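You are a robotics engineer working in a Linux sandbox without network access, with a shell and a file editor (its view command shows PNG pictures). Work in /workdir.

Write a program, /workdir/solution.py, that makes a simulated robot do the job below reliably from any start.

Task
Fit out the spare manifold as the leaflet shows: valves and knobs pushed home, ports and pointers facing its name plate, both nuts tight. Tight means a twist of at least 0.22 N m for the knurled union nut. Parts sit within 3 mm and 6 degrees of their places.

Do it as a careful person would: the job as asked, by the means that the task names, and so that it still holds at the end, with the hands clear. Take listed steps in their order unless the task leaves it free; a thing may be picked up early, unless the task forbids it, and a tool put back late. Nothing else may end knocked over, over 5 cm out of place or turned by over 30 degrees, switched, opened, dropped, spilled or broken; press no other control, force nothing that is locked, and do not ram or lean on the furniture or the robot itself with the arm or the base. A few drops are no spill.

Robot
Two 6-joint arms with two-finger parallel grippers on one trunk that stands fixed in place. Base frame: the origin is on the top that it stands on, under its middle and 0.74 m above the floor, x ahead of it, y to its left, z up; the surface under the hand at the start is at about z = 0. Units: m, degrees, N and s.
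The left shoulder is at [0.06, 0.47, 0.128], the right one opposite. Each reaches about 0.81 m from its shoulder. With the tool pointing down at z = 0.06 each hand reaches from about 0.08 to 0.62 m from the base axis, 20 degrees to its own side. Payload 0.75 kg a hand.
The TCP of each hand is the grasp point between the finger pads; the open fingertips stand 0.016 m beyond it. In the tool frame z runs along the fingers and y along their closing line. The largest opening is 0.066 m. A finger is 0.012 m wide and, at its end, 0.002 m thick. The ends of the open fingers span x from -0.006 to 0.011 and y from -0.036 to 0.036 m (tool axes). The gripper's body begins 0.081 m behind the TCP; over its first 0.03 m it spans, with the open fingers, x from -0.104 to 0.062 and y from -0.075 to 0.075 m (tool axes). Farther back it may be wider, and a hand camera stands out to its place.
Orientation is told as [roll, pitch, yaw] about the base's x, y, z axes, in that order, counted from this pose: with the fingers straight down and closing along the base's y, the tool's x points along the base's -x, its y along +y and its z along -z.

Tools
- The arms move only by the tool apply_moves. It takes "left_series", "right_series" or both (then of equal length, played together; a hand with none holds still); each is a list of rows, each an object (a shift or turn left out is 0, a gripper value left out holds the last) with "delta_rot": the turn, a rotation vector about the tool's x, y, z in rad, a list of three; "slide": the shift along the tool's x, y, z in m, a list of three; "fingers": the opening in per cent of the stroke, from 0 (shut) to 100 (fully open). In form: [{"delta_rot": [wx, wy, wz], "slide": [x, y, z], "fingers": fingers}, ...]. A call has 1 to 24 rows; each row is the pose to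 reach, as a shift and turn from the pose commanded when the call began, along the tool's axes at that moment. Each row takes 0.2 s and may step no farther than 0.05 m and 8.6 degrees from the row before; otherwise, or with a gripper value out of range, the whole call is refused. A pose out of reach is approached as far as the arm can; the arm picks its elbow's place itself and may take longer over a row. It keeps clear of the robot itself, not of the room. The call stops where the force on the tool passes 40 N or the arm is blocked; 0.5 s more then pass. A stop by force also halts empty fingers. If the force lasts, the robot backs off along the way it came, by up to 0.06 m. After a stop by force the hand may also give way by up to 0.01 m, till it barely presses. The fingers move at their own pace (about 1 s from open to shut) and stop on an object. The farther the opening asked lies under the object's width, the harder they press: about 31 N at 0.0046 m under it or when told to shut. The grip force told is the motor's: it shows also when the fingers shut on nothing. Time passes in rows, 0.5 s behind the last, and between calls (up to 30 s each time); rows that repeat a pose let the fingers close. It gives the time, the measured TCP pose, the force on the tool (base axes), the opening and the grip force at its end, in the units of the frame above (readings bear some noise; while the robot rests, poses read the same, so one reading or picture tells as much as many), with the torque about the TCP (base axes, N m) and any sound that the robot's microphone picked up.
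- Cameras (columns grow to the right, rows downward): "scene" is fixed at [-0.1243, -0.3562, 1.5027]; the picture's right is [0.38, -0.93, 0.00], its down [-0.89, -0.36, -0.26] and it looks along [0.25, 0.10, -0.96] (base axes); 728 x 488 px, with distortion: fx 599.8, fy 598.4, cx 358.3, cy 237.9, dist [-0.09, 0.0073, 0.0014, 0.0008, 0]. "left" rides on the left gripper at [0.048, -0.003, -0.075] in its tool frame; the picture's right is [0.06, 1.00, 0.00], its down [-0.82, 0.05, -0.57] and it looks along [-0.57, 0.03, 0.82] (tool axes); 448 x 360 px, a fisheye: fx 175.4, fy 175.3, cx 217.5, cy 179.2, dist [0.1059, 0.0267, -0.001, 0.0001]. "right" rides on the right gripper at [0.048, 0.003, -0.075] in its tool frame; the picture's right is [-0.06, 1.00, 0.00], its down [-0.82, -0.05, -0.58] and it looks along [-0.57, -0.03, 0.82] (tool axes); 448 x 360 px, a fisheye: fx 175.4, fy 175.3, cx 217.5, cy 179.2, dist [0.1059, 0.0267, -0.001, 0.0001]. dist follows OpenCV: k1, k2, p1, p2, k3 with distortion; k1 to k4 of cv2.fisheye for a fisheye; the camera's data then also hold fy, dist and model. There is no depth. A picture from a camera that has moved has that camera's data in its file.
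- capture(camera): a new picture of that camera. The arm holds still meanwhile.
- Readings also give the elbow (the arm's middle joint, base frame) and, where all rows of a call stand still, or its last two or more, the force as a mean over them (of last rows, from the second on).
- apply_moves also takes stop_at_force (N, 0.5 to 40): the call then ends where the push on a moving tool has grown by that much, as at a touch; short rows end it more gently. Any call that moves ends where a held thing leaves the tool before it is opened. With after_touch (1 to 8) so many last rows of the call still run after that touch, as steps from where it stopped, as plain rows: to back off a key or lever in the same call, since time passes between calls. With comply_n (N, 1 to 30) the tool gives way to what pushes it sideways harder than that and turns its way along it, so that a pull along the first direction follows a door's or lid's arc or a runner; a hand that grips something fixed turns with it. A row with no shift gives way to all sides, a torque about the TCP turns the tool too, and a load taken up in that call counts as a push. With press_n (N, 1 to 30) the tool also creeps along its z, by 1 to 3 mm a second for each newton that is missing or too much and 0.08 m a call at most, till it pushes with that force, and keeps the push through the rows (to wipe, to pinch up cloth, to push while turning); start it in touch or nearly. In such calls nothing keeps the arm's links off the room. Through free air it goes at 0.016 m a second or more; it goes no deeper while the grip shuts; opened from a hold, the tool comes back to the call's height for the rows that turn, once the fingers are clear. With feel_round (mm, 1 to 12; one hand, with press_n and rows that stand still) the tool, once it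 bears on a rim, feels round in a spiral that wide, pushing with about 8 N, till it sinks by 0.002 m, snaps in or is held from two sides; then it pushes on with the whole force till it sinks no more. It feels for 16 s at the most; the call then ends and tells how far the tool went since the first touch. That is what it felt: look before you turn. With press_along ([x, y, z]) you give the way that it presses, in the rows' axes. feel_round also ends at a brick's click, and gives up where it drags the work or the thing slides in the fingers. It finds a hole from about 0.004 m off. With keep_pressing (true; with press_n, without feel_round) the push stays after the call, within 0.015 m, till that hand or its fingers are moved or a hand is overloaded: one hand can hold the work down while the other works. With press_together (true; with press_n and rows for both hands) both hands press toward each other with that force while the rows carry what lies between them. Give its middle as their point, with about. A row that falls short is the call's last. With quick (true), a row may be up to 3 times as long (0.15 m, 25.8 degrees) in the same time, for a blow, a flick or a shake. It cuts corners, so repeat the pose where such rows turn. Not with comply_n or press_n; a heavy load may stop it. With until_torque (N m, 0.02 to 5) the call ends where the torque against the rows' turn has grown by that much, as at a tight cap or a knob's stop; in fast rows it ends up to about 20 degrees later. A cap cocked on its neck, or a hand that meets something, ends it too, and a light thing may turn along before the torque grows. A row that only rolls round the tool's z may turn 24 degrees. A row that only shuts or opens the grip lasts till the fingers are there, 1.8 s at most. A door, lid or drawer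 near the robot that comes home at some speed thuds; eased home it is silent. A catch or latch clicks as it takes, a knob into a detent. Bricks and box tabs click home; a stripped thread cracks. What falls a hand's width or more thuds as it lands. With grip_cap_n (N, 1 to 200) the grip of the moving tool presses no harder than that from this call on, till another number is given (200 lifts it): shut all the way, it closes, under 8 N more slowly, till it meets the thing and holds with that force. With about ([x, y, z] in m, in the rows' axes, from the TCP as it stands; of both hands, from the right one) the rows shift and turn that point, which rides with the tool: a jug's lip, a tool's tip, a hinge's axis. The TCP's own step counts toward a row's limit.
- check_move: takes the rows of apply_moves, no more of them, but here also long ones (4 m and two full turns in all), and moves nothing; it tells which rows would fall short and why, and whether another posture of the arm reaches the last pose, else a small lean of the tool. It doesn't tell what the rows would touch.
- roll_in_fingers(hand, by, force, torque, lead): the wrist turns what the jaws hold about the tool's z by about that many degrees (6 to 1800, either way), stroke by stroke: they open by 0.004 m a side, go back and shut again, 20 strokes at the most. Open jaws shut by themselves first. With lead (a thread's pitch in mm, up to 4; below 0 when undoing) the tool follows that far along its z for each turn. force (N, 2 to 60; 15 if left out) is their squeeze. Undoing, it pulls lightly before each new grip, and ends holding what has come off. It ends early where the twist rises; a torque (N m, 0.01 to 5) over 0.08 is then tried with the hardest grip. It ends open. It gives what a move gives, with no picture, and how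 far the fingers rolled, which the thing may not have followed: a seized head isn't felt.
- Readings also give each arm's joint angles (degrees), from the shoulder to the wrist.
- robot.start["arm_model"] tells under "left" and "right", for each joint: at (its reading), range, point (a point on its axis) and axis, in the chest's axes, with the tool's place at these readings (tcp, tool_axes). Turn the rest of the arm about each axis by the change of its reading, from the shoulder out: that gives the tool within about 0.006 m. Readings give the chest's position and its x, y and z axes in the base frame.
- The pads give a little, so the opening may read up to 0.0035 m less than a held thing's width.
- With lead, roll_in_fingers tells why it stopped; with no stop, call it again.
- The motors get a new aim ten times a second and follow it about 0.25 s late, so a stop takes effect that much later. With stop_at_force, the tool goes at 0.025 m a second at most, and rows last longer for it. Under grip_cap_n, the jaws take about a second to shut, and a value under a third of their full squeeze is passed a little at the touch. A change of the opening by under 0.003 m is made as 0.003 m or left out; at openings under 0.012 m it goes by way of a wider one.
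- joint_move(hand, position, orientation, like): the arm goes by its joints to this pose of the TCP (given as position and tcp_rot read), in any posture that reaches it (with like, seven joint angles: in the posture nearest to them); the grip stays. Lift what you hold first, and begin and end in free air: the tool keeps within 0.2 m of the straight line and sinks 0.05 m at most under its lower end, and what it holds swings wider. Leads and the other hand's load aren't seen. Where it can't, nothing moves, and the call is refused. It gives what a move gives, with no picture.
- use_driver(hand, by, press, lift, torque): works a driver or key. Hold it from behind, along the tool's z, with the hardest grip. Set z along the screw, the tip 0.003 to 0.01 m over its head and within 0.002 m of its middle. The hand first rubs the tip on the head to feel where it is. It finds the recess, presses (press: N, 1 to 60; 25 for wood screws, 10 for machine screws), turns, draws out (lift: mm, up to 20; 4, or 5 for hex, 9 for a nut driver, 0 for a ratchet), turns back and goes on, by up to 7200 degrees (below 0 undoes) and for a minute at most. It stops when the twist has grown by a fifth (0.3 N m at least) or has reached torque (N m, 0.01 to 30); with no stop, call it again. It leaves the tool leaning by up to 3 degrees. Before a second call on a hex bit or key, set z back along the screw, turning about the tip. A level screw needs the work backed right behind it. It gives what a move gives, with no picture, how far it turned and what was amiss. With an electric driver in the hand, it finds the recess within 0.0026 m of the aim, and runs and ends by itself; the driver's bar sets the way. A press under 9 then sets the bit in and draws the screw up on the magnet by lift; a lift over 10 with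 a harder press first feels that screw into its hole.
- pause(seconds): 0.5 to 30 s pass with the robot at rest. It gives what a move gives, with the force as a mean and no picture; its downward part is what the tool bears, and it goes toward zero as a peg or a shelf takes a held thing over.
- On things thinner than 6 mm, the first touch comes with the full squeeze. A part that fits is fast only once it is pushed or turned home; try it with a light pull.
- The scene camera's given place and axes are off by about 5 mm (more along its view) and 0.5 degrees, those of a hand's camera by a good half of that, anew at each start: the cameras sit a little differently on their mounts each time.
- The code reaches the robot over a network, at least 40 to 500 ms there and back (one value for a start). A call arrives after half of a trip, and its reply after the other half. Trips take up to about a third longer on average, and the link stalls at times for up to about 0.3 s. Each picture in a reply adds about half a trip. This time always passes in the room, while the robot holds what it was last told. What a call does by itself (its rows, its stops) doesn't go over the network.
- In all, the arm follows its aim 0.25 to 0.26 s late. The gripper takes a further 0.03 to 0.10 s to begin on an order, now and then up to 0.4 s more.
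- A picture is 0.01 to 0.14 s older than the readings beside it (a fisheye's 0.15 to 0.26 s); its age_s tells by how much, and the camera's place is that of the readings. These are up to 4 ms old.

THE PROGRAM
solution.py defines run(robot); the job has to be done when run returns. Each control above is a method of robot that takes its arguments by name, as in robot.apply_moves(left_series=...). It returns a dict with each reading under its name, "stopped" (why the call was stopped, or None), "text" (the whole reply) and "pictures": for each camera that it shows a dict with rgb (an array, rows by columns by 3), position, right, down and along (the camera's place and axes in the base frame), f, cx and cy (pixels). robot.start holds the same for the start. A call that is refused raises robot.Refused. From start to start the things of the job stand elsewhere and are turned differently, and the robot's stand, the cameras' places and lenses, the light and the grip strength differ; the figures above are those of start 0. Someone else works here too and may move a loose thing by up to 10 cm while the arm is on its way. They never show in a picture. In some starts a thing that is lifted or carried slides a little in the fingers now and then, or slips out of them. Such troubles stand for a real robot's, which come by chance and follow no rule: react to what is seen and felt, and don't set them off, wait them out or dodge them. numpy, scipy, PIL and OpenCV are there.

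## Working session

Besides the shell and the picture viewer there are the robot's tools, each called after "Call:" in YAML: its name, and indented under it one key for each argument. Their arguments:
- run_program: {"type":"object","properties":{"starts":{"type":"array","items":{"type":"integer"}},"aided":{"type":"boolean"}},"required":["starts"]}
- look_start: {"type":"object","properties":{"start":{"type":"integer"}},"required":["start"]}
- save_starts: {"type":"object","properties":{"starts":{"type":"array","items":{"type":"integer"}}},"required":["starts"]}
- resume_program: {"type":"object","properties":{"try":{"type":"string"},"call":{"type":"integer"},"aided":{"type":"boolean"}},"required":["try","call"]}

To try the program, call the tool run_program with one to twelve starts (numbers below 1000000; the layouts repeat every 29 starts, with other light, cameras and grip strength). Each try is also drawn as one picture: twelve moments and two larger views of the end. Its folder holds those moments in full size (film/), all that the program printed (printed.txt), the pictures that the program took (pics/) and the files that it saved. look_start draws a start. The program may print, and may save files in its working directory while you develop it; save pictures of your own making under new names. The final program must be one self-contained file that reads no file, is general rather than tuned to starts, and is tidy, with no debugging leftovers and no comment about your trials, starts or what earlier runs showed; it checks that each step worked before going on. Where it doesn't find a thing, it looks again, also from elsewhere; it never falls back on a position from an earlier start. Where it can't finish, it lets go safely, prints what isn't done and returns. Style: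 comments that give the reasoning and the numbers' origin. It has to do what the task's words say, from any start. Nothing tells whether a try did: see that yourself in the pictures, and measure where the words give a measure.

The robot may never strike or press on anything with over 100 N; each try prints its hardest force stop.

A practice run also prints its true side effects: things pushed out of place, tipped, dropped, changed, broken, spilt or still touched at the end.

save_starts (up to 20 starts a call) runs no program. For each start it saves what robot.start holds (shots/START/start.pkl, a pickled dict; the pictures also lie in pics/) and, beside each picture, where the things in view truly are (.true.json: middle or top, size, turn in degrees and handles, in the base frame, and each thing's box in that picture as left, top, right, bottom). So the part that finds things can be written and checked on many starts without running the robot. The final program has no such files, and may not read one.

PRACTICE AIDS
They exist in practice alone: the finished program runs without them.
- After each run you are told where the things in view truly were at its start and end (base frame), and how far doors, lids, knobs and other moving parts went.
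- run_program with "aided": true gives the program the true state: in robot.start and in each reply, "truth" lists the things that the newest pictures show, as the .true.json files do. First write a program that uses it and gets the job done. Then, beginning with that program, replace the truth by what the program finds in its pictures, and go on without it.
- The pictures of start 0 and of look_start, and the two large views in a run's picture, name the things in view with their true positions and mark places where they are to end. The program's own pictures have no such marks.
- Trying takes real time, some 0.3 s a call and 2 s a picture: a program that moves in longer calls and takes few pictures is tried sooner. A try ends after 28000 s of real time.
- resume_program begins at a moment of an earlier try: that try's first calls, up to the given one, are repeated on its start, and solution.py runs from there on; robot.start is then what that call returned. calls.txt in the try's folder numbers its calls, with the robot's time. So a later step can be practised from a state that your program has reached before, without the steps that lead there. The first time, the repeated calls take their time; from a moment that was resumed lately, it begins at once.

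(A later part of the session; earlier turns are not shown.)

```bash
cd /workdir; cat src/e_arm.py src/f_room.py
```

```text
# ---------------------------------------------------------------------------------------------
# The arms: kinematics, calibration on the manifold, and moves that allow for the joints' friction.
# ---------------------------------------------------------------------------------------------

UPPER_ARM, FOREARM, HAND = np.array([0.05955, 0, 0.3]), 0.3, 0.1997        # from robot.start['arm_model']
# The joints' ranges, narrowed by the 5 degrees that a reading may be off and away from the
# stretched elbow and the straight wrist, where small moves of the tool need large ones of the joints.
LOWEST, HIGHEST = np.array([-165, -95, 16, -150, 14, -168]) * DEG, np.array([165, 64, 168, 150, 120, 168]) * DEG
# Each joint stays put till its command leads it by this much; the shoulder and elbow also sag.
SLACK = np.array([0.1, 0.85, 0.42, 0.2, 0.22, 0.17]) * DEG
SAG = np.array([0, -0.6, -0.3, 0, 0, 0]) * DEG
FULL_OPENING = 0.0659
CAMERA_MOUNTS = {'left': pose(rot(np.array([-28.14, -26.45, 83.64]) * DEG), (0.04774, -0.0029, -0.075)),
                 'right': pose(rot(np.array([-26.88, -28.6, 90.19]) * DEG), (0.04774, 0.003, -0.075))}
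# A finger's corners in tool axes (mm, y from its pad): the two of its tip, and up its two sharp edges.
FINGER_CORNERS = np.array([(9.06, 0.03, 16.3), (-1.1, -0.1, 16.1), (19.75, 24.26, -38), (-27.42, 7.33, -55)])
FINGER_OUTLINE = np.array([(9.3, -0.3, 16.6), (-1.3, -0.4, 16.4), (-27.4, 7, -55), (-25, 6, -80), (-20, 35, -80),
                           (20, 35, -80), (21, 27, -62), (26, 26, -58), (27, 24, -46), (19.8, 24.5, -38)])
PAD_X, TIP_Z = 4.0, 16.4                     # mm; the middle of a fingertip's edge, in tool axes
# The gripper's body, its cameras and the wrist, as spheres in tool axes, with 5 mm to spare.
BODY = np.array([(x, y, -96, 20) for x in (-15, 15) for y in range(-60, 61, 20)]
                + [(x, y, -96, 20) for x in (-89, -65, -40) for y in (-15, 15)]
                + [(48, 0, -88, 24), (-70, 0, -125, 37), (0, 0, -130, 50), (0, 0, -170, 47), (0, 0, -200, 47)]) * MM


def links(q):
    """For arrays of joint angles: the elbow, the wrist and the tool's pose, counted from the shoulder."""
    q = np.moveaxis(q, -1, 0)
    R = about(2, q[0]) @ about(1, q[1])
    elbow = R @ UPPER_ARM
    R = R @ about(1, q[2] - np.pi / 2)
    wrist = elbow + FOREARM * R[..., 0]
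    R = R @ about(0, q[3]) @ about(1, q[4]) @ about(0, q[5]) @ about(1, np.pi / 2)
    return elbow, wrist, pose(R, wrist + HAND * R[..., 2])


def forward(q):
    return links(q)[2]


def inverse(T):
    """The joint angles, elbow up, for arrays of tool poses; out of reach the arm is stretched."""
    x, y, z = np.moveaxis(T[..., :3, 3] - HAND * T[..., :3, 2], -1, 0)
    out, upper = np.hypot(x, y), norm(UPPER_ARM)
    span = np.hypot(out, z)
    rise = np.arctan2(z, out) + np.arccos(np.clip((upper ** 2 + span ** 2 - FOREARM ** 2) / (2 * upper * span), -1, 1))
    waist, shoulder = np.arctan2(y, x), np.arctan2(UPPER_ARM[2], UPPER_ARM[0]) - rise
    dip = np.arctan2(upper * np.sin(rise) - z, out - upper * np.cos(rise))
    M = about(1, -dip) @ about(2, -waist) @ T[..., :3, :3] @ about(1, -np.pi / 2)
    return np.stack([waist, shoulder, dip - shoulder + np.pi / 2, np.arctan2(M[..., 1, 0], -M[..., 2, 0]),
                     np.arccos(np.clip(M[..., 0, 0], -1, 1)), np.arctan2(M[..., 0, 1], M[..., 0, 2])], -1)


def joint_margin(q):
    return np.minimum(q - LOWEST, HIGHEST - q).min(-1)


def strain(q):
    """What a posture costs: little in the middle of the ranges, inf outside them. A nearly
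    stretched arm is the least exact, and its friction reads as up to 27 N."""
    margin = joint_margin(q)
    cost = ramp(margin, 14 * DEG, 0) + 2 * ramp(q[..., 2], 42 * DEG, 16 * DEG) + 0.2 * abs(q[..., 3])
    return np.where(margin < 0, np.inf, cost)


def upright_tool(x, y, z, turned=0.0):
    """The tool's pose with the fingers straight down; unturned, its camera is on the robot's side."""
    return shift(x, y, z) @ yaw(turned) @ pitch(np.pi)


def finger_edges(width):
    s = Shape(1.0)
    for side in (1, -1):
        a, b, c, d = (FINGER_CORNERS + [0, width / MM / 2, 0]) * [1, side, 1]
        for start, end, first, last in ((a, b, 0.12, 0.88), (b, d, 0.03, 0.95), (a, c, 0.03, 0.9)):
            s.line(start + first * (end - start), start + last * (end - start), EX - EZ, EX - EZ)
    return s


# Points on one finger in tool axes (mm, y from its pad); it widens and thickens from the tip on.
FINGER = np.array([(x, y, TIP_Z - back, 0) for back in (0, 4, 8, 13, 19, 26, 34, 43, 54, 66, 80)
                   for x in np.linspace(-1.3 - 0.366 * back, 9.3 + 0.2 * back, 3 if back < 30 else 4)
                   for y in (0.1 * back, 2 + 0.42 * min(back, 60))])


def fingers_at(width):
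    """Both fingers as spheres without radius, for an opening or an array of them."""
    one = FINGER * MM + np.multiply.outer(width, [0, 0.5, 0, 0])[..., None, :]
    return np.concatenate([one, one * [1, -1, 1, 1]], -2)


def placed(T, spheres):
    """Spheres given in the axes of each of the poses T, in the outer axes."""
    centres = spheres[..., :3] @ np.swapaxes(T[..., :3, :3], -1, -2) + T[..., None, :3, 3]
    return np.concatenate([centres, np.broadcast_to(spheres[..., 3:], centres.shape[:-1] + (1,))], -1)


class Link:
    """The line to the robot; it keeps the newest readings."""

    def __init__(self, robot):
        self.robot, self.readings = robot, robot.start

    def call(self, name, **arguments):
        self.readings = getattr(self.robot, name)(**arguments)
        return self.readings

    def picture(self, camera):
        return self.robot.capture(camera=camera)['pictures'][camera]


class Arm:
    """One arm. Its poses and joint angles are the true ones, in the bench frame, unless named as read."""

    def __init__(self, link, name):
        self.link, self.name, self.side = link, name, 1 if name == 'left' else -1
        self.shoulder_read = np.array([0.06, 0.47 * self.side, 0.1281])
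        self.base = np.eye(4)                    # the robot's base in the bench frame
        self.errors = np.zeros(15)               # of the joints (6), the shoulder's place (3), the camera (6)
        self.sightings = []
        self.local = np.eye(4)                   # what the newest picture adds to them, for this posture
        self.sag = SAG.copy()
        self.aim = forward(self.read + SAG)      # the commanded pose, which the robot doesn't tell
        self.load, self.grasp = None, None       # the part in the fingers, at its pose in tool axes, and how it was taken
        # The fingers show in every picture, and so tell how the camera really sits on the hand.
        view = View(link.robot.start['pictures'][name])
        view.pose = CAMERA_MOUNTS[name]
        fingers = Thing('fingers', finger_edges(self.width), np.eye(4))
        self.mount = inv(fit([view], fingers, known_to(2.5, 0.2), (16, 10, 6, 4, 2, 2)).pose) @ CAMERA_MOUNTS[name]

    def reading(self, what):
        return np.array(self.link.readings[f'{self.name}_{what}'], float)

    @property
    def width(self):
        return float(self.reading('width'))

    def pose_read(self, position, orientation):
        a, b, c = np.array(orientation) * DEG
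        return pose(about(2, c) @ about(1, b) @ about(0, a) @ about(1, np.pi), position - self.shoulder_read)

    @property
    def read(self):
        """The joint angles as read; the tool's pose gives them finer than their own readings do."""
        return inverse(self.pose_read(self.reading('position'), self.reading('tcp_rot')))

    @property
    def q(self):
        return self.read + self.errors[:6]

    @property
    def shoulder(self):
        return self.local @ self.base @ shift(*self.shoulder_read + self.errors[6:9])

    @property
    def tool(self):
        return self.shoulder @ forward(self.q)

    def solve(self, T):
        return inverse(inv(self.shoulder) @ T)

    # ----- the room that it takes up

    def foot(self):
        shape = Shape(40).lathe([(111, 0), (111, 22), (72, 22), (72, 175)])
        return Thing('arm', shape, self.base @ shift(*self.shoulder_read[:2]))

    def body(self, with_hand):
        """The links as they stand now, generously."""
        elbow, wrist, T = links(self.q)
        shape = Shape(40).rod(-0.15 * elbow / MM, 1.15 * elbow / MM, 68).rod(elbow / MM, wrist / MM, 52)
        if with_hand:
            shape.lathe([(50, -240), (112, -150), (112, -78), (70, -60), (42, 18)], T[:3, 3] / MM, T[:3, :3])
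        return Thing('arm', shape, self.shoulder)

    def room_at(self, q, width, things, load=None):
        """How far the arm at these joint angles, with this load (spheres in tool axes), keeps off the things and itself."""
        elbow, wrist, T = links(q)
        rigid = BODY if load is None else np.concatenate([np.broadcast_to(BODY, load.shape[:-2] + BODY.shape), load], -2)
        forearm = wrist[..., None, :] + np.array([0.2, 0.45, 0.7])[:, None] * (elbow - wrist)[..., None, :]
        hand = np.concatenate([placed(T, fingers_at(width)), placed(T, rigid)], -2)
        spheres = np.concatenate([hand, np.concatenate([forearm, np.full(forearm.shape[:-1] + (1,), 0.05)], -1)], -2)
        along = np.clip(hand[..., :3] @ elbow[..., None] / (UPPER_ARM @ UPPER_ARM), 0, 1)
        upper_arm = (norm(hand[..., :3] - along * elbow[..., None, :]) - hand[..., 3]).min(-1) - 0.06
        return np.minimum(gaps(placed(self.shoulder, spheres), things).min(-1), upper_arm)

    # ----- seeing

    def cameras(self, read, errors):
        """The camera's poses for arrays of readings (second index) and of errors (first index)."""
        tools = shift(*(self.shoulder_read + errors[:, None, 6:9]).transpose(2, 0, 1)) @ forward(read + errors[:, None, :6])
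        return self.base @ tools @ np.array([nudged(self.mount, e[9:]) for e in errors])[:, None]

    def place_camera(self, view):
        view.pose = self.cameras(view.read[None], self.errors[None])[0, 0]

    def look(self):
        """A picture from this hand, with the fingers masked; the arm must have come to rest."""
        view = View(self.link.picture(self.name))
        view.arm, view.read, view.arms = self, self.read, [self.body(with_hand=False)]
        self.local = np.eye(4)
        self.place_camera(view)
        view.clear[338:] = 0                     # the palm
        for side in (1, -1):
            corners = (FINGER_OUTLINE * MM + EY * self.width / 2) * [1, side, 1]
            outline = np.linspace(corners, np.roll(corners, -1, 0), 8, axis=1).reshape(-1, 3)
            uv = np.round(view.pixels(apply(inv(nudged(self.mount, self.errors[9:])), outline))).astype(np.int32)
            cv2.fillPoly(view.clear, [uv], 0)
            cv2.polylines(view.clear, [uv], True, 0, 6)
        return view

    def calibrate(self, view, seen):
        """Take in how this view showed the manifold, and solve for the arm's errors anew."""
        camera = inv(seen.pose) @ view.pose
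        covariance = np.linalg.inv(carry(camera).T @ seen.information @ carry(camera) + known_to(50, 20))
        # The model of constant joint errors holds to about 0.5 mm and 0.15 degrees.
        covariance += np.diag(spread_of(0.5, 0.15) ** 2)
        self.sightings.append((view.read, camera, np.linalg.cholesky(np.linalg.inv(covariance)).T))
        del self.sightings[10:-24]               # the survey's, which lie wide apart, and the newest stay
        read, cameras, weights = (np.array(column) for column in zip(*self.sightings))
        expected = np.r_[np.full(6, 2.5 * DEG), np.full(3, 10 * MM), spread_of(0.4, 0.15)]
        for _ in range(4):                       # Gauss-Newton, in units of the expected errors, soft on outliers
            D = inv(cameras) @ self.cameras(read, self.errors + np.vstack([np.zeros(15), np.diag(expected) / 100]))
            misfits = (weights @ np.concatenate([D[..., :3, 3], sine_vector(D[..., :3, :3])], -1)[..., None]).reshape(16, -1)
            J = (misfits[1:] - misfits[0]) * 100
            trust = J / np.hypot(1, misfits[0] / 2)
            self.errors = self.errors - expected * np.linalg.solve(trust @ J.T + np.eye(15), trust @ misfits[0] + self.errors / expected)
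        self.place_camera(view)

    # ----- moving

    def send(self, aims, width=None, **options):
        """Command these poses, one a row; gives why the robot stopped, or None."""
        for first in range(0, len(aims), 24):
            steps = [step_between(self.aim, aim) for aim in aims[first:first + 24]]
            rows = [{'slide': step[:3].tolist(), 'delta_rot': step[3:].tolist()} for step in steps]
            if width is not None:
                rows[0]['fingers'] = float(np.clip(100 * width / FULL_OPENING, 0, 100))
            stopped = self.link.call('apply_moves', **{f'{self.name}_series': rows}, **options)['stopped']
            if stopped:                          # the robot then holds the place that it has reached
                self.aim = forward(self.read)
                return stopped
            self.aim = nudged(self.aim, steps[-1])
        return None

    def follow(self, joints, width=None, rest=0, free=True, **options):
        """Go through these joint angles, each command leading its joint by just its slack.
        free tells that the hand will touch nothing; rest adds rows that stand still."""
        start, lead, commands = self.read, np.zeros(6), [inverse(self.aim)]
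        goals = np.array(joints) - self.errors[:6]
        for goal, step in zip(goals, np.diff([start, *goals], axis=0)):
            lead = np.clip(lead + step / (0.1 * DEG), -1, 1)
            command = goal + self.sag + lead * SLACK
            jump = step_between(forward(commands[-1]), forward(command))
            rows = max(norm(jump[:3]) / 0.045, norm(jump[3:]) / (8 * DEG))
            commands.extend(np.linspace(commands[-1], command, int(rows) + 2)[1:])
        stopped = self.send(forward(np.array(commands[1:] + commands[-1:] * rest)), width, **options)
        if free and not stopped:
            # A joint that has moved trails by its whole slack, which tells where the middle of that lies.
            lag, moved = commands[-1] - self.read, abs(self.read - start) > 0.15 * DEG
            shown = lag - lead * SLACK
            self.sag = np.where(moved & (abs(lead) == 1), 0.3 * self.sag + 0.7 * shown,
                                np.clip(self.sag, lag - SLACK, lag + SLACK))
        return stopped

    def line(self, goal, pace=0.02, turn=6 * DEG, **options):
        """Take the tool straight to the goal, by at most that shift and turn a row."""
        start = self.tool
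        step = step_between(start, goal)
        rows = int(max(norm(step[:3]) / pace, norm(step[3:]) / turn)) + 1
        poses = np.array([nudged(start, step * (i + 1) / rows) for i in range(rows)])
        return self.follow(self.solve(poses), **options)

    def miss(self, goal):
        return norm(self.tool[:3, 3] - goal[:3, 3])

    def settle(self, goal, within, tries, **options):
        """Go to the goal, and again till the tool is that near; each call leaves it some 0.7 mm off by chance."""
        for _ in range(tries):
            if self.line(goal, **options) or self.miss(goal) < within:
                break

    def swing_to(self, q, **options):
        """Turn all joints evenly to the angles q, at 0.2 m/s at most."""
        return self.follow(between(self.q, q, 0.04, 7.5 * DEG)[1:], **options)

    def grip(self, width, **options):
        return self.send([self.aim], width, **options)

    def jump_to(self, position, orientation=(0, 0, 0)):
        """Go through free air to this pose, given as it would be read; after that the commanded pose is known."""
        self.link.call('joint_move', hand=self.name, position=[float(v) for v in position], orientation=[float(v) for v in orientation])
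        self.aim, self.sag = self.pose_read(position, orientation), SAG.copy()


def between(a, b, pace, angle):
    """Joint angles from a to b, so close that the tool shifts and turns by no more than that between them."""
    poses = forward(np.linspace(a, b, 9))
    steps = inv(poses[:-1]) @ poses[1:]
    turned = np.arccos(np.clip((np.trace(steps[:, :3, :3], axis1=1, axis2=2) - 1) / 2, -1, 1))
    return np.linspace(a, b, int(8 * max(norm(steps[:, :3, 3]).max() / pace, turned.max() / angle)) + 2)
# ---------------------------------------------------------------------------------------------
# The room: what stands where, ways through it, and places to look from.
# ---------------------------------------------------------------------------------------------

class Trouble(Exception):
    """A step did not work out; the job goes on from what can then be seen."""


def raised(q, up, inward):
    """The joint angles with the hand so much higher and nearer to the shoulder, as far as their ranges allow."""
    return np.clip(inverse(shift(-inward * np.cos(q[0]), -inward * np.sin(q[0]), up) @ forward(q)), LOWEST, HIGHEST)


def as_load(part):
    return np.c_[part.skin, np.full(len(part.skin), MM)]


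# Directions for the tool to look in: every 45 degrees about its z, at slants up to 54 degrees.
OUTLOOKS = np.array([yaw(towards) @ pitch(np.pi - slant * DEG) @ yaw(spin)
                     for slant in (0, 18, 36, 54) for towards in np.arange(12 if slant else 1) * 30 * DEG
                     for spin in np.arange(8) * 45 * DEG])
SIGHT = unit(np.array([-0.2, 0, 1]))           # in tool axes, a line from the camera that passes clear of the fingertips


class Room:
    """Both arms and all that stands on the bench. One arm works at a time, while the other is parked."""

    def __init__(self, robot):
        self.link = Link(robot)
        self.arms = [Arm(self.link, name) for name in ('left', 'right')]
        self.fixed, self.parts = [], []          # the manifold, the scenery and the robot's stand; the job's parts
        self.working = None
        self.random = np.random.default_rng(0)

    def things(self, *without):
        return [thing for thing in self.fixed + self.parts if thing not in without]

    def other(self, arm):
        return self.arms[arm is self.arms[0]]

    def parked(self, arm):
        """The arm's place of rest: straight ahead of its shoulder, well above the bench."""
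        return arm.shoulder_read + (0.24, 0, 0.17)

    def park(self, arm):
        self.travel(arm, inverse(upright_tool(*self.parked(arm) - arm.shoulder_read)))
        self.working = None

    def route(self, arm, goal, width):
        """Joint angles to go through to the goal: straight there, or with either end raised first."""
        things = self.things() + [self.other(arm).body(with_hand=True)]
        load = as_load(arm.load) if arm.load else None
        ends = np.array([arm.q, goal])
        places, room = forward(ends)[:, :3, 3], arm.room_at(ends, width, things, load)

        @functools.cache
        def spare(a, b):
            """The least that a leg leaves beyond the 12 mm wanted; near its ends less will do."""
            q = between(np.array(a), np.array(b), 0.012, 4 * DEG)
            away = norm(forward(q)[:, None, :3, 3] - places)
            wanted = np.minimum((room - 0.3 * abs(room) - MM + 0.15 * away).min(1), 0.012)
            return (arm.room_at(q, width, things, load) - wanted).min()

        lifts = [(0, 0), (0.04, 0), (0.08, 0.01), (0.13, 0.03), (0.18, 0.07), (0.22, 0.13), (0.15, -0.08)]
        starts, goals = ([tuple(raised(q, *lift) if any(lift) else q) for lift in lifts] for q in ends)
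        ways = [(starts[0], a, b, goals[0]) for a in starts for b in goals]
        ways.sort(key=lambda way: (abs(np.diff(way, axis=0)) @ [0.3, 1, 1, 0.1, 0.1, 0.05]).sum())
        for least in (0, -0.006):
            for way in ways:
                if all(spare(way[i], way[i + 1]) >= least for i in (0, 2, 1)):
                    return [np.array(q) for before, q in zip(way, way[1:]) if q != before]
        raise Trouble(f'the {arm.name} arm finds no way')

    def travel(self, arm, goal, width=None, rest=0):
        """Take the arm to these joint angles; each leg is a call of its own, so that no corner is cut."""
        if self.working not in (None, arm):
            self.park(self.working)
        self.working = arm
        width = None if arm.load else width
        legs = self.route(arm, goal, max(arm.width, width or 0))
        for q in legs:
            if arm.swing_to(q, width=width, rest=rest if q is legs[-1] else 0):
                raise Trouble(f'the {arm.name} arm was stopped on its way')

    def viewpoint(self, arm, point, distance, unlike=(), slant=0.0):
        """Joint angles for a free sight of the point, near that slant and from another side than the views in unlike."""
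        sights = OUTLOOKS[:, :3, :3] @ SIGHT
        eyes = point - distance * sights
        q = arm.solve(pose(p=eyes) @ OUTLOOKS @ shift(*-arm.mount[:3, 3]))
        cost = strain(q) + 2 * abs(angle_between(sights, -EZ) - slant) + 0.25 * abs(q - arm.q).max(1)
        for view in unlike:
            cost += 3 * ramp(angle_between(sights, point - view.eye), 40 * DEG, 10 * DEG)
        things = self.things() + [self.other(arm).body(with_hand=True)] * (self.working in (None, arm))
        # What lies at the point itself doesn't count as hiding it.
        screens = [thing for thing in self.things() if thing.kind != 'unexplored' and norm(thing.middle - point) > 0.02]
        order = np.argsort(cost)[:min(np.isfinite(cost).sum(), 96)]
        for some in np.array_split(order, len(order) // 12 + 1):
            for i in some[arm.room_at(q[some], FULL_OPENING, things) > 0.012]:
                if not hidden(screens, eyes[i], point[None] - 0.02 * sights[i], 4 * MM)[0]:
                    return q[i], cost[i]
        return None, np.inf

    def look(self, arm):
        """A picture from the hand; where the manifold shows in it, that corrects the arm's calibration."""
        view = arm.look()
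        view.arms.append(self.other(arm).body(with_hand=True))
        others = self.parts + ([arm.load.at(arm.tool @ arm.load.pose)] if arm.load else [])
        if len(Edges(view, MANIFOLD, others, gap=7.0).points) < 30:
            return view
        # Till it is calibrated, the camera may be off by 6 degrees, or 20 px.
        tries = sweep([view], MANIFOLD, view.pose, spread_of(8, 3.5))[:3] if len(arm.sightings) < 4 else [MANIFOLD]
        seen = best_of(fit([view], guess, known_to(20, 6), (6, 3, 2), others) for guess in tries)
        if seen.share > 0.45:
            arm.calibrate(view, seen)
            arm.local = inv(fit([view], MANIFOLD, known_to(0.8, 0.25, inv(view.pose)), (3, 2), others).pose)
            view.pose = arm.local @ view.pose
        return view

    def look_at(self, point, distance, arms=None, unlike=(), slant=0.0):
        """A picture of the point from whichever of the arms has the best sight of it; None if none has any."""
        options = [(arm, *self.viewpoint(arm, point, distance, unlike, slant)) for arm in arms or self.arms]
        arm, q, _ = min(options, key=lambda option: option[2] + 0.7 * (option[0] is not self.working))
        if q is None:
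            return None
        self.travel(arm, q, FULL_OPENING, rest=1)
        return self.look(arm)
```

```bash
cd /workdir; cat src/g_find.py src/h_survey.py
```

```text
# ---------------------------------------------------------------------------------------------
# Finding loose parts: guesses from a map of the bench, then a fit of each guess to the pictures.
# ---------------------------------------------------------------------------------------------

COUNTS = {'valve': 4, 'nut': 2, 'knob': 4, 'plug': 1, 'ring': 2, 'nipple': 1}
SURE = {'valve': 0.5, 'nut': 0.42, 'knob': 0.33, 'plug': 0.48, 'ring': 0.42, 'nipple': 0.46}
CELL = 2 * MM                                  # of the map
LEVELS = (12 * MM, 40 * MM)                    # the middles of lying parts, and of standing or raised ones


def grounded(part):
    """The part's pose with its middle over the origin and its lowest point on the bench."""
    return shift(*-part.middle[:2], -apply(part.pose, part.shape.marks[:, :3])[:, 2].min()) @ part.pose


def resting(kind, tilt, roll):
    """An upright knob rests on its head, with its stem in a hole."""
    T = grounded(Thing(kind, SHAPES[kind], pitch(tilt * DEG) @ yaw(roll * DEG)))
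    return shift(z=-STEM_LENGTH * MM * (kind == 'knob' and not tilt)) @ T


# The ways in which each part can rest: its axis' tilt and its roll about that axis, in degrees,
# and what it costs to put it down so, since it might roll or topple.
RESTS = {kind: [(resting(kind, tilt, roll), cost) for tilt, roll, cost in ways] for kind, ways in {
    'ring': [(0, 0, 0)], 'plug': [(0, 0, 0), (101, 0, 1.5)], 'nipple': [(0, 0, 0), (101, 0, 1.5)],
    'nut': [(0, 0, 0), (90, 0, 3), (180, 0, np.inf)],
    'valve': [(90, 90, 0), (90, -90, 0), (0, 0, np.inf), (180, 0, np.inf)],
    'knob': [(90, 62, 0), (90, -62, 0), (180, 0, np.inf), (0, 0, np.inf)]}.items()}


def is_round(kind):
    return kind not in ('valve', 'knob')


@functools.cache
def templates(kind):
    """For each rest and every 15 degrees: the pose, and for each paint a kernel that matches it on the map."""
    shape = SHAPES[kind]
    half = int(norm(shape.bounds[1]) / CELL) + 4
    cells = np.dstack([*np.mgrid[-half:half + 1, -half:half + 1] * CELL, np.zeros((2 * half + 1,) * 2)])
    made = []
    for rest, _ in RESTS[kind]:
        eye = apply(inv(rest), EZ)
        seen = shape.paints_seen(eye, unit(apply(inv(rest), cells.reshape(-1, 3)) - eye)).reshape(cells.shape[:2])
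        kernels = {}
        for paint in set(seen[seen > STEEL]) or {STEEL}:
            inside = (seen == paint).astype(np.float32)
            around = cv2.dilate(inside, cv2.getStructuringElement(cv2.MORPH_ELLIPSE, (9, 9)))
            around -= cv2.dilate(inside, np.ones((3, 3)))
            # The knob's small pointer shows less surely than its body.
            weight = 1 if kind != 'knob' else 0.35 if paint == RED else 0.65
            kernels[paint] = weight * (inside / inside.sum() - around / around.sum())
        for degrees in range(0, 1 if is_round(kind) and abs(rest[2, 2]) > 0.99 else 360, 15):
            M = cv2.getRotationMatrix2D((half, half), degrees, 1)
            made.append((yaw(degrees * DEG) @ rest, {paint: cv2.warpAffine(k, M, k.shape) for paint, k in kernels.items()}))
    return made


def open_to_level(view, level, things):
    """1 for the pixels whose rays come down to that level unhindered."""
    rows, columns = view.clear.shape
    uv = np.dstack(np.meshgrid(np.arange(1.5, columns, 4), np.arange(1.5, rows, 4)))
    rays = view.rays(uv.reshape(-1, 2))
    depths = first_hits([*things, *view.arms], view.eye, rays, 2 * MM)
    free = view.eye[2] + np.minimum(depths, 9) * rays[:, 2] < level
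    return view.clear * cv2.resize(free.reshape(uv.shape[:2]).astype(np.uint8), (columns, rows), interpolation=cv2.INTER_NEAREST)


def widened(mask, cells):
    return cv2.dilate(mask.astype(np.uint8), cv2.getStructuringElement(cv2.MORPH_ELLIPSE, (2 * cells + 1,) * 2)) > 0


class BenchMap:
    """The paints of several views, laid onto one level; the layer for steel holds fine contrast."""

    def __init__(self, views, low, high, level, things):
        x, y = np.meshgrid(*(np.arange(a, b, CELL) for a, b in zip(low, high)), indexing='ij')
        self.points = np.dstack([x, y, np.full(x.shape, level)]).astype(np.float32)
        self.paints, self.seen = np.zeros((5, *x.shape), np.float32), np.zeros(x.shape, np.float32)
        for view in views:
            sight = self.points - view.eye.astype(np.float32)
            squares = np.einsum('ijk,ijk->ij', sight, sight)
            steep = np.nonzero((sight[..., 2] ** 2 > 0.3 * squares) & (sight @ view.pose[:3, 2] > 0))
            uv = view.project(self.points[steep])
            # Near and steep views count most; the latter show a tall thing where it stands.
            weight = sample(open_to_level(view, level, things), uv, cv2.INTER_NEAREST) * (sight[steep][:, 2] ** 2 / squares[steep]) ** 3
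            weight *= (view.focal[0] / 500) ** 2 / squares[steep]
            gx, gy, gain = view.slopes()
            contrast = np.sqrt((gx * gx + gy * gy) @ np.full(3, 1 / 3, np.float32)) * gain
            steel = ramp(contrast, 3, 10) * cv2.erode(view.paints[STEEL], np.ones((5, 5)))
            for layer, image in zip(self.paints, (steel, *view.paints[1:])):
                layer[steep] += weight * sample(image, uv) / 255
            self.seen[steep] += weight
        self.paints /= self.seen + 0.01
        # The outlines of the known things have contrast too; the manifold's plate has lettering, and is dark itself.
        outlines = self.cells(np.vstack([apply(thing.pose, thing.shape.marks[:, :3]) for thing in things if thing.kind == 'board']
                                        + [np.zeros((0, 3))]))
        plate = (abs(x) < 0.047) & (abs(y) < 0.198)
        self.paints[STEEL, widened(outlines, 3) | widened(self.seen < 0.01, 5) | widened(plate, 2)] = 0
        self.paints[DARK, plate] *= level > LEVELS[0]
        self.taken = np.zeros(x.shape, bool)
        for thing in things:
            if thing.kind in SHAPES:
                self.erase(thing)

    def cells(self, points):
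        """A mask of the cells under these points."""
        edges = (np.arange(n + 1) * CELL + low - CELL / 2 for n, low in zip(self.seen.shape, self.points[0, 0]))
        return np.histogram2d(points[:, 0], points[:, 1], list(edges))[0] > 0

    def erase(self, part):
        covered = widened(self.cells(part.skin), 3)
        self.taken |= covered
        self.paints[STEEL, widened(covered, 3)] = 0
        for paint in set(part.shape.skin[:, 3].astype(int)):
            self.paints[paint, covered] = 0

    def guesses(self, kinds):
        """The places that look most like one of those parts, one by one; for each, a few unlike poses."""
        made = [(kind, *template) for kind in kinds for template in templates(kind)]
        scores = [sum(cv2.filter2D(self.paints[paint], -1, kernel) for paint, kernel in kernels.items()).astype(np.float16)
                  for _, _, kernels in made]
        best = np.zeros(self.seen.shape, np.float32)
        for score in scores:
            np.maximum(best, score, out=best)
        while (best := best * ~self.taken).max() > 0.1:          # parts score from 0.15 on
            i, j = np.unravel_index(best.argmax(), best.shape)
            near = np.s_[max(i - 4, 0):i + 5, max(j - 4, 0):j + 5]
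            found = []
            for k in np.argsort([-score[near].max() for score in scores]):
                kind, T = made[k][0], shift(*self.points[near].reshape(-1, 3)[scores[k][near].argmax(), :2]) @ made[k][1]
                axes, like = [2] if is_round(kind) else [0, 2], [guess.pose for guess in found if guess.kind == kind]
                # A standing part is always worth a try: seen from the side, it is smeared on the map.
                if (len(like) < 4 or abs(T[2, 2]) > 0.99 and is_round(kind)) and all(
                        angle_between(T[:3, axes].T, other[:3, axes].T).max() > 35 * DEG for other in like):
                    found.append(Thing(kind, SHAPES[kind], T))
            yield found
            cv2.circle(best, (int(j), int(i)), 14 if 'valve' in kinds else 10, 0, -1)


def visible(view, part, others):
    """The share of the part that nothing hides from the view."""
    points = part.skin[::5]
    shown = view.shows(view.project(points)) & ((points - view.eye) @ view.pose[:3, 2] > 0)
    return np.mean(shown & ~hidden([*others, *view.arms], view.eye, points)) if shown.any() else 0.0


def sharpest(views, part, others, count=3):
    """The views that show the part largest and most of it."""
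    sizes = [view.focal[0] / norm(part.middle - view.eye) for view in views]
    rated = [(size * visible(view, part, others) ** 2, view) for size, view in zip(sizes, views) if size > 350]
    rated.sort(key=lambda pair: -pair[0])
    return [view for rating, view in rated[:count] if rating > max(150, 0.4 * rated[0][0])]


def colour_match(view, part, others):
    """How well the paints in and round the part's outline agree with the picture (0 to 1)."""
    corners = view.project(part.skin)
    low, high = corners.min(0) - 5, corners.max(0) + 5
    step = max(1.0, (high - low).max() / 40)
    uv = np.dstack(np.meshgrid(*(np.arange(a, b, step) for a, b in zip(low, high))))
    rays = view.rays(uv.reshape(-1, 2))
    seen = part.shape.paints_seen(apply(inv(part.pose), view.eye), rays @ part.pose[:3, :3]).reshape(uv.shape[:2])
    depths = first_hits([*others, *view.arms], view.eye, rays, MM).reshape(seen.shape)
    usable = view.shows(uv) & (depths > norm(part.middle - view.eye))
    # Beside the part, a paint may as well belong to a neighbour.
    beside = cv2.dilate((seen >= 0).astype(np.uint8), np.ones((7, 7))) > 0
    beside &= (seen >= 0) | (view.eye[2] + np.minimum(depths, 9) * rays[:, 2].reshape(seen.shape) < 0)
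    agree, total = 0.0, 1e-6
    for paint in set(seen[seen > STEEL]) or {STEEL}:
        shown, meant = view.paint_at(paint, uv), seen == paint
        area = usable & (meant if paint == STEEL else beside)
        agree, total = agree + shown[area & meant].sum(), total + np.maximum(shown, meant)[area].sum()
    return agree / total


def rated(views, part, others):
    """The fitted part with its quality: how well both its edges and its paints match the views."""
    part.quality = part.share * np.mean([colour_match(view, part, others) for view in views] or [0])
    return part


def refit(views, part, others, mm, degrees, reaches=(6, 3, 2)):
    """The part fitted to the views, from a pose that is known so well."""
    part = rated(views, fit(views, part, loosely(part, mm, degrees), reaches, others), others)
    if part.kind == 'ring' and part.pose[2, 2] < 0:            # both its sides are alike
        part.pose = part.pose @ pitch(np.pi)
    return part


def supported(part, things):
    """A part in one of its rests, raised onto the board or block that lies under most of it."""
    above = part.skin[::4] * (1, 1, 0)
    heights = np.arange(0, 0.032, 0.5 * MM)
    solid = gaps(above[:, None] + heights[:, None] * EZ, things) < 0
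    floor = np.median(np.where(solid[:, -1], 0, (solid * heights).max(1)))
    return part.at(shift(z=floor) @ part.pose)


def sureness(part):
    """1 for a fit that is just good enough to be trusted."""
    return part.quality / SURE[part.kind]


def shaken(views, guess, others):
    """Fits that begin well away from the guess."""
    tries = sweep(views, guess, shift(*guess.middle), spread_of((7, 7, 3), 16), others, 2000) if views else []
    return [refit(views, part, others, 4, 10, (4, 3, 2)) for part in tries[:3]]


def recognise(views, guesses, others, earlier=None):
    """The best fit of the guesses, which all lie at one place, and of an earlier fit."""
    guesses = [supported(guess, [thing for thing in others if thing.kind not in SHAPES]) for guess in guesses]
    guesses += [earlier] if earlier else []
    views = sharpest(views, guesses[0], others)
    fitted = [refit(views, guess, others, (5, 5, 1), (2.5, 2.5, 12)) for guess in guesses]

    def best():
        return max(fitted, key=lambda part: sureness(part) * possible(part, others))

    # Next to something it may lean, further than those fits let it.
    if gaps(best().skin, others, bench=False).min() < 4 * MM:
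        fitted.append(refit(views, best(), others, 4, 10))
    for guess in [None, *guesses, None]:
        if 0.3 < sureness(best()) < 1.05:
            fitted += shaken(views, guess or best(), others)
    return best()


def possible(part, others):
    """Whether the part, as fitted, keeps out of the bench and the others; a knob's stem may stand in a hole."""
    solid = part.shape.skin[:, 2] >= 0 if part.kind == 'knob' else slice(None)
    depths = np.minimum(gaps(part.skin, others, bench=False), part.skin[:, 2] + 2 * MM)[solid]
    return np.mean(depths < -2 * MM) < 0.12
# ---------------------------------------------------------------------------------------------
# The survey: where the manifold stands, how far the arms' readings are off, and what lies around.
# ---------------------------------------------------------------------------------------------

def find_manifold(view):
    """The manifold in the scene camera's picture; it is searched across all that both hands can reach."""
    fitted = []
    for x, y in itertools.product((0.24, 0.32), np.arange(-0.3, 0.3, 0.06)):
        guess = MANIFOLD.at(shift(x, y))
        if view.shows(view.project(guess.middle)):
            guess = sweep([view], guess, guess.pose, spread_of((28, 24, 12), (0.3, 0.3, 4)), count=1000)[0]
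            fitted.append(fit([view], guess, known_to((30, 30, 8), (0.4, 0.4, 5)), (4, 2, 2)))
    return best_of(fitted)


def find_bench(room):
    """Park the arms, find the manifold and set up the bench frame; gives the scene camera's view."""
    for arm in room.arms:
        arm.jump_to(room.parked(arm))
    for _ in range(3):
        room.link.call('pause', seconds=0.5)
        view = View(room.link.picture('scene'))
        view.arms = [arm.body(with_hand=True) for arm in room.arms]
        seen = find_manifold(view)
        if seen.share > 0.45:
            break
    else:
        raise Trouble('the manifold was not found')
    base = inv(shift(*seen.pose[:2, 3]) @ yaw(heading(seen.pose[:3, 0])))
    for arm in room.arms:
        arm.base = base
    view.pose = inv(seen.pose) @ view.pose
    view.arms = [arm.body(with_hand=True) for arm in room.arms]
    mast = Thing('mast', Shape(20).lathe([(50, 0), (50, 45), (36, 70), (36, 900)]), base)
    room.fixed = [MANIFOLD, mast] + [arm.foot() for arm in room.arms]
    return view


def calibration_views(room, arm):
    """Look at the manifold's nearer half from five sides."""
    views = []
    for y, slant in ((0.1, 0), (0.14, 30), (0.05, 30), (0.12, 40), (0.08, 20)):
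        view = room.look_at(np.array([0, arm.side * y, 0.09]), 0.22, [arm], views, slant * DEG)
        views += [view] if view else []
    return views


def bench_views(room, arm, distance, xs, ys, slant=0.0):
    """Look down on this arm's side of the bench, patch by patch in a zigzag."""
    views = []
    for column, y in enumerate(np.array(ys) * arm.side):
        for x in xs[::(-1) ** column]:
            point = np.array([x, y, 0])
            ways = [norm(point - a.shoulder[:3, 3]) for a in (arm, room.other(arm))]
            tall = [thing for thing in room.fixed if thing.kind in ('mast', 'arm', 'leaflet')]
            if (y or ways[0] <= ways[1]) and gaps(point + 0.015 * EZ, tall) > 0:
                views.append(room.look_at(point, distance, [arm], slant=slant))
    return [view for view in views if view]


def survey(room):
    views = [find_bench(room)]
    # Nothing on the bench reaches up to the hands if they keep out of this, even 30 mm off their readings.
    unexplored = Shape().bulk((-400, -900, 0), (600, 1200, 160)).bulk((280, -900, 0), (600, 1200, 300))
    room.fixed.append(Thing('unexplored', unexplored, np.eye(4)))
    for arm in room.arms:
        own = calibration_views(room, arm) + bench_views(room, arm, 0.3, (-0.19, 0, 0.17), (0, 0.22, 0.44))
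        for view in own:
            arm.place_camera(view)
        views += own
    room.fixed.pop()
    return views


def find_scenery(room, views):
    """Boards, leaflets and the like, each fitted to the four views that show most of it; if need be, the search widens."""
    for thing, (x, y, degrees) in make_scenery():
        shown = sorted(views, key=lambda view: -len(Edges(view, thing, room.fixed, gap=7.0).points))[:4]
        fitted = []
        for wider, count in ((1, 6000), (2.5, 30000)):
            spread = spread_of((x * wider, y * wider, 0.5), (0.1, 0.1, degrees * wider))
            fitted += [fit(shown, guess, loosely(guess, (8, 8, 1.5), (0.3, 0.3, 3)), (5, 3, 2), room.fixed)
                       for guess in sweep(shown, thing, shift(*thing.middle), spread, room.fixed, count)[:4]]
            if best_of(fitted).share > 0.5:
                break
        if best_of(fitted).share > 0.4:
            room.fixed.append(best_of(fitted))


def missing(room, kinds=COUNTS):
    """Those of the kinds of which not all parts are known."""
    known = [part.kind for part in room.parts + [arm.load for arm in room.arms if arm.load]]
    return [kind for kind in kinds if known.count(kind) < COUNTS[kind]]


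def close_views(room, point, distance, count):
    views = []
    for slant in (10, 30, 30)[:count]:
        view = room.look_at(point, distance, unlike=views, slant=slant * DEG)
        views += [view] if view else []
    return views


def search(room, views, low=(-0.32, -0.6), high=(0.38, 0.62)):
    """Find the missing parts in that area of these views; a doubtful place is looked at more closely."""
    maps = {}

    def accept(part, least):
        if sureness(part) > least and missing(room, [part.kind]) and possible(part, room.things()):
            room.parts.append(part)
            for bench in maps.values():
                bench.erase(part)
            return True
        return False

    for kinds in (['valve'], ['nut'], ['knob'], ['plug', 'ring'], ['nipple']):
        doubtful = []
        for n, level in enumerate(LEVELS):
            if not missing(room, kinds):
                break
            if level not in maps:
                maps[level] = BenchMap(views, low, high, level, room.things())
            for guesses in maps[level].guesses(missing(room, kinds)):
                part = recognise(views, guesses, room.things())
                if not accept(part, 1):
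                    doubtful.append((part, guesses))
                if not missing(room, kinds) or len(doubtful) >= 5 * (n + 1):
                    break
        for part, guesses in sorted(doubtful, key=lambda pair: -sureness(pair[0]))[:4]:
            if missing(room, kinds) and sureness(part) > 0.4 and possible(part, room.things()):
                close = close_views(room, part.middle, 0.19, 2)
                accept(recognise(close, guesses, room.things(), part), 0.85)


def search_near(room, point):
    """Look for missing parts round this place; one that someone has moved is within 0.1 m."""
    point = point * (1, 1, 0)
    search(room, close_views(room, point, 0.25, 3), point[:2] - 0.17, point[:2] + 0.17)


def search_again(room, attempt):
    """Go over the whole bench anew, each time from other places and at another slant."""
    dx, dy = ((0, 0.1), (0.06, 0), (-0.03, 0.05))[attempt % 3]
    xs, ys = np.array([-0.24, -0.09, 0.09, 0.24]) + dx, np.array([0, 0.18, 0.36]) + dy
    arms = sorted(room.arms, key=lambda arm: arm is not room.working)
    search(room, [view for arm in arms for view in bench_views(room, arm, 0.25, xs, ys, attempt % 3 * 12 * DEG)])
```

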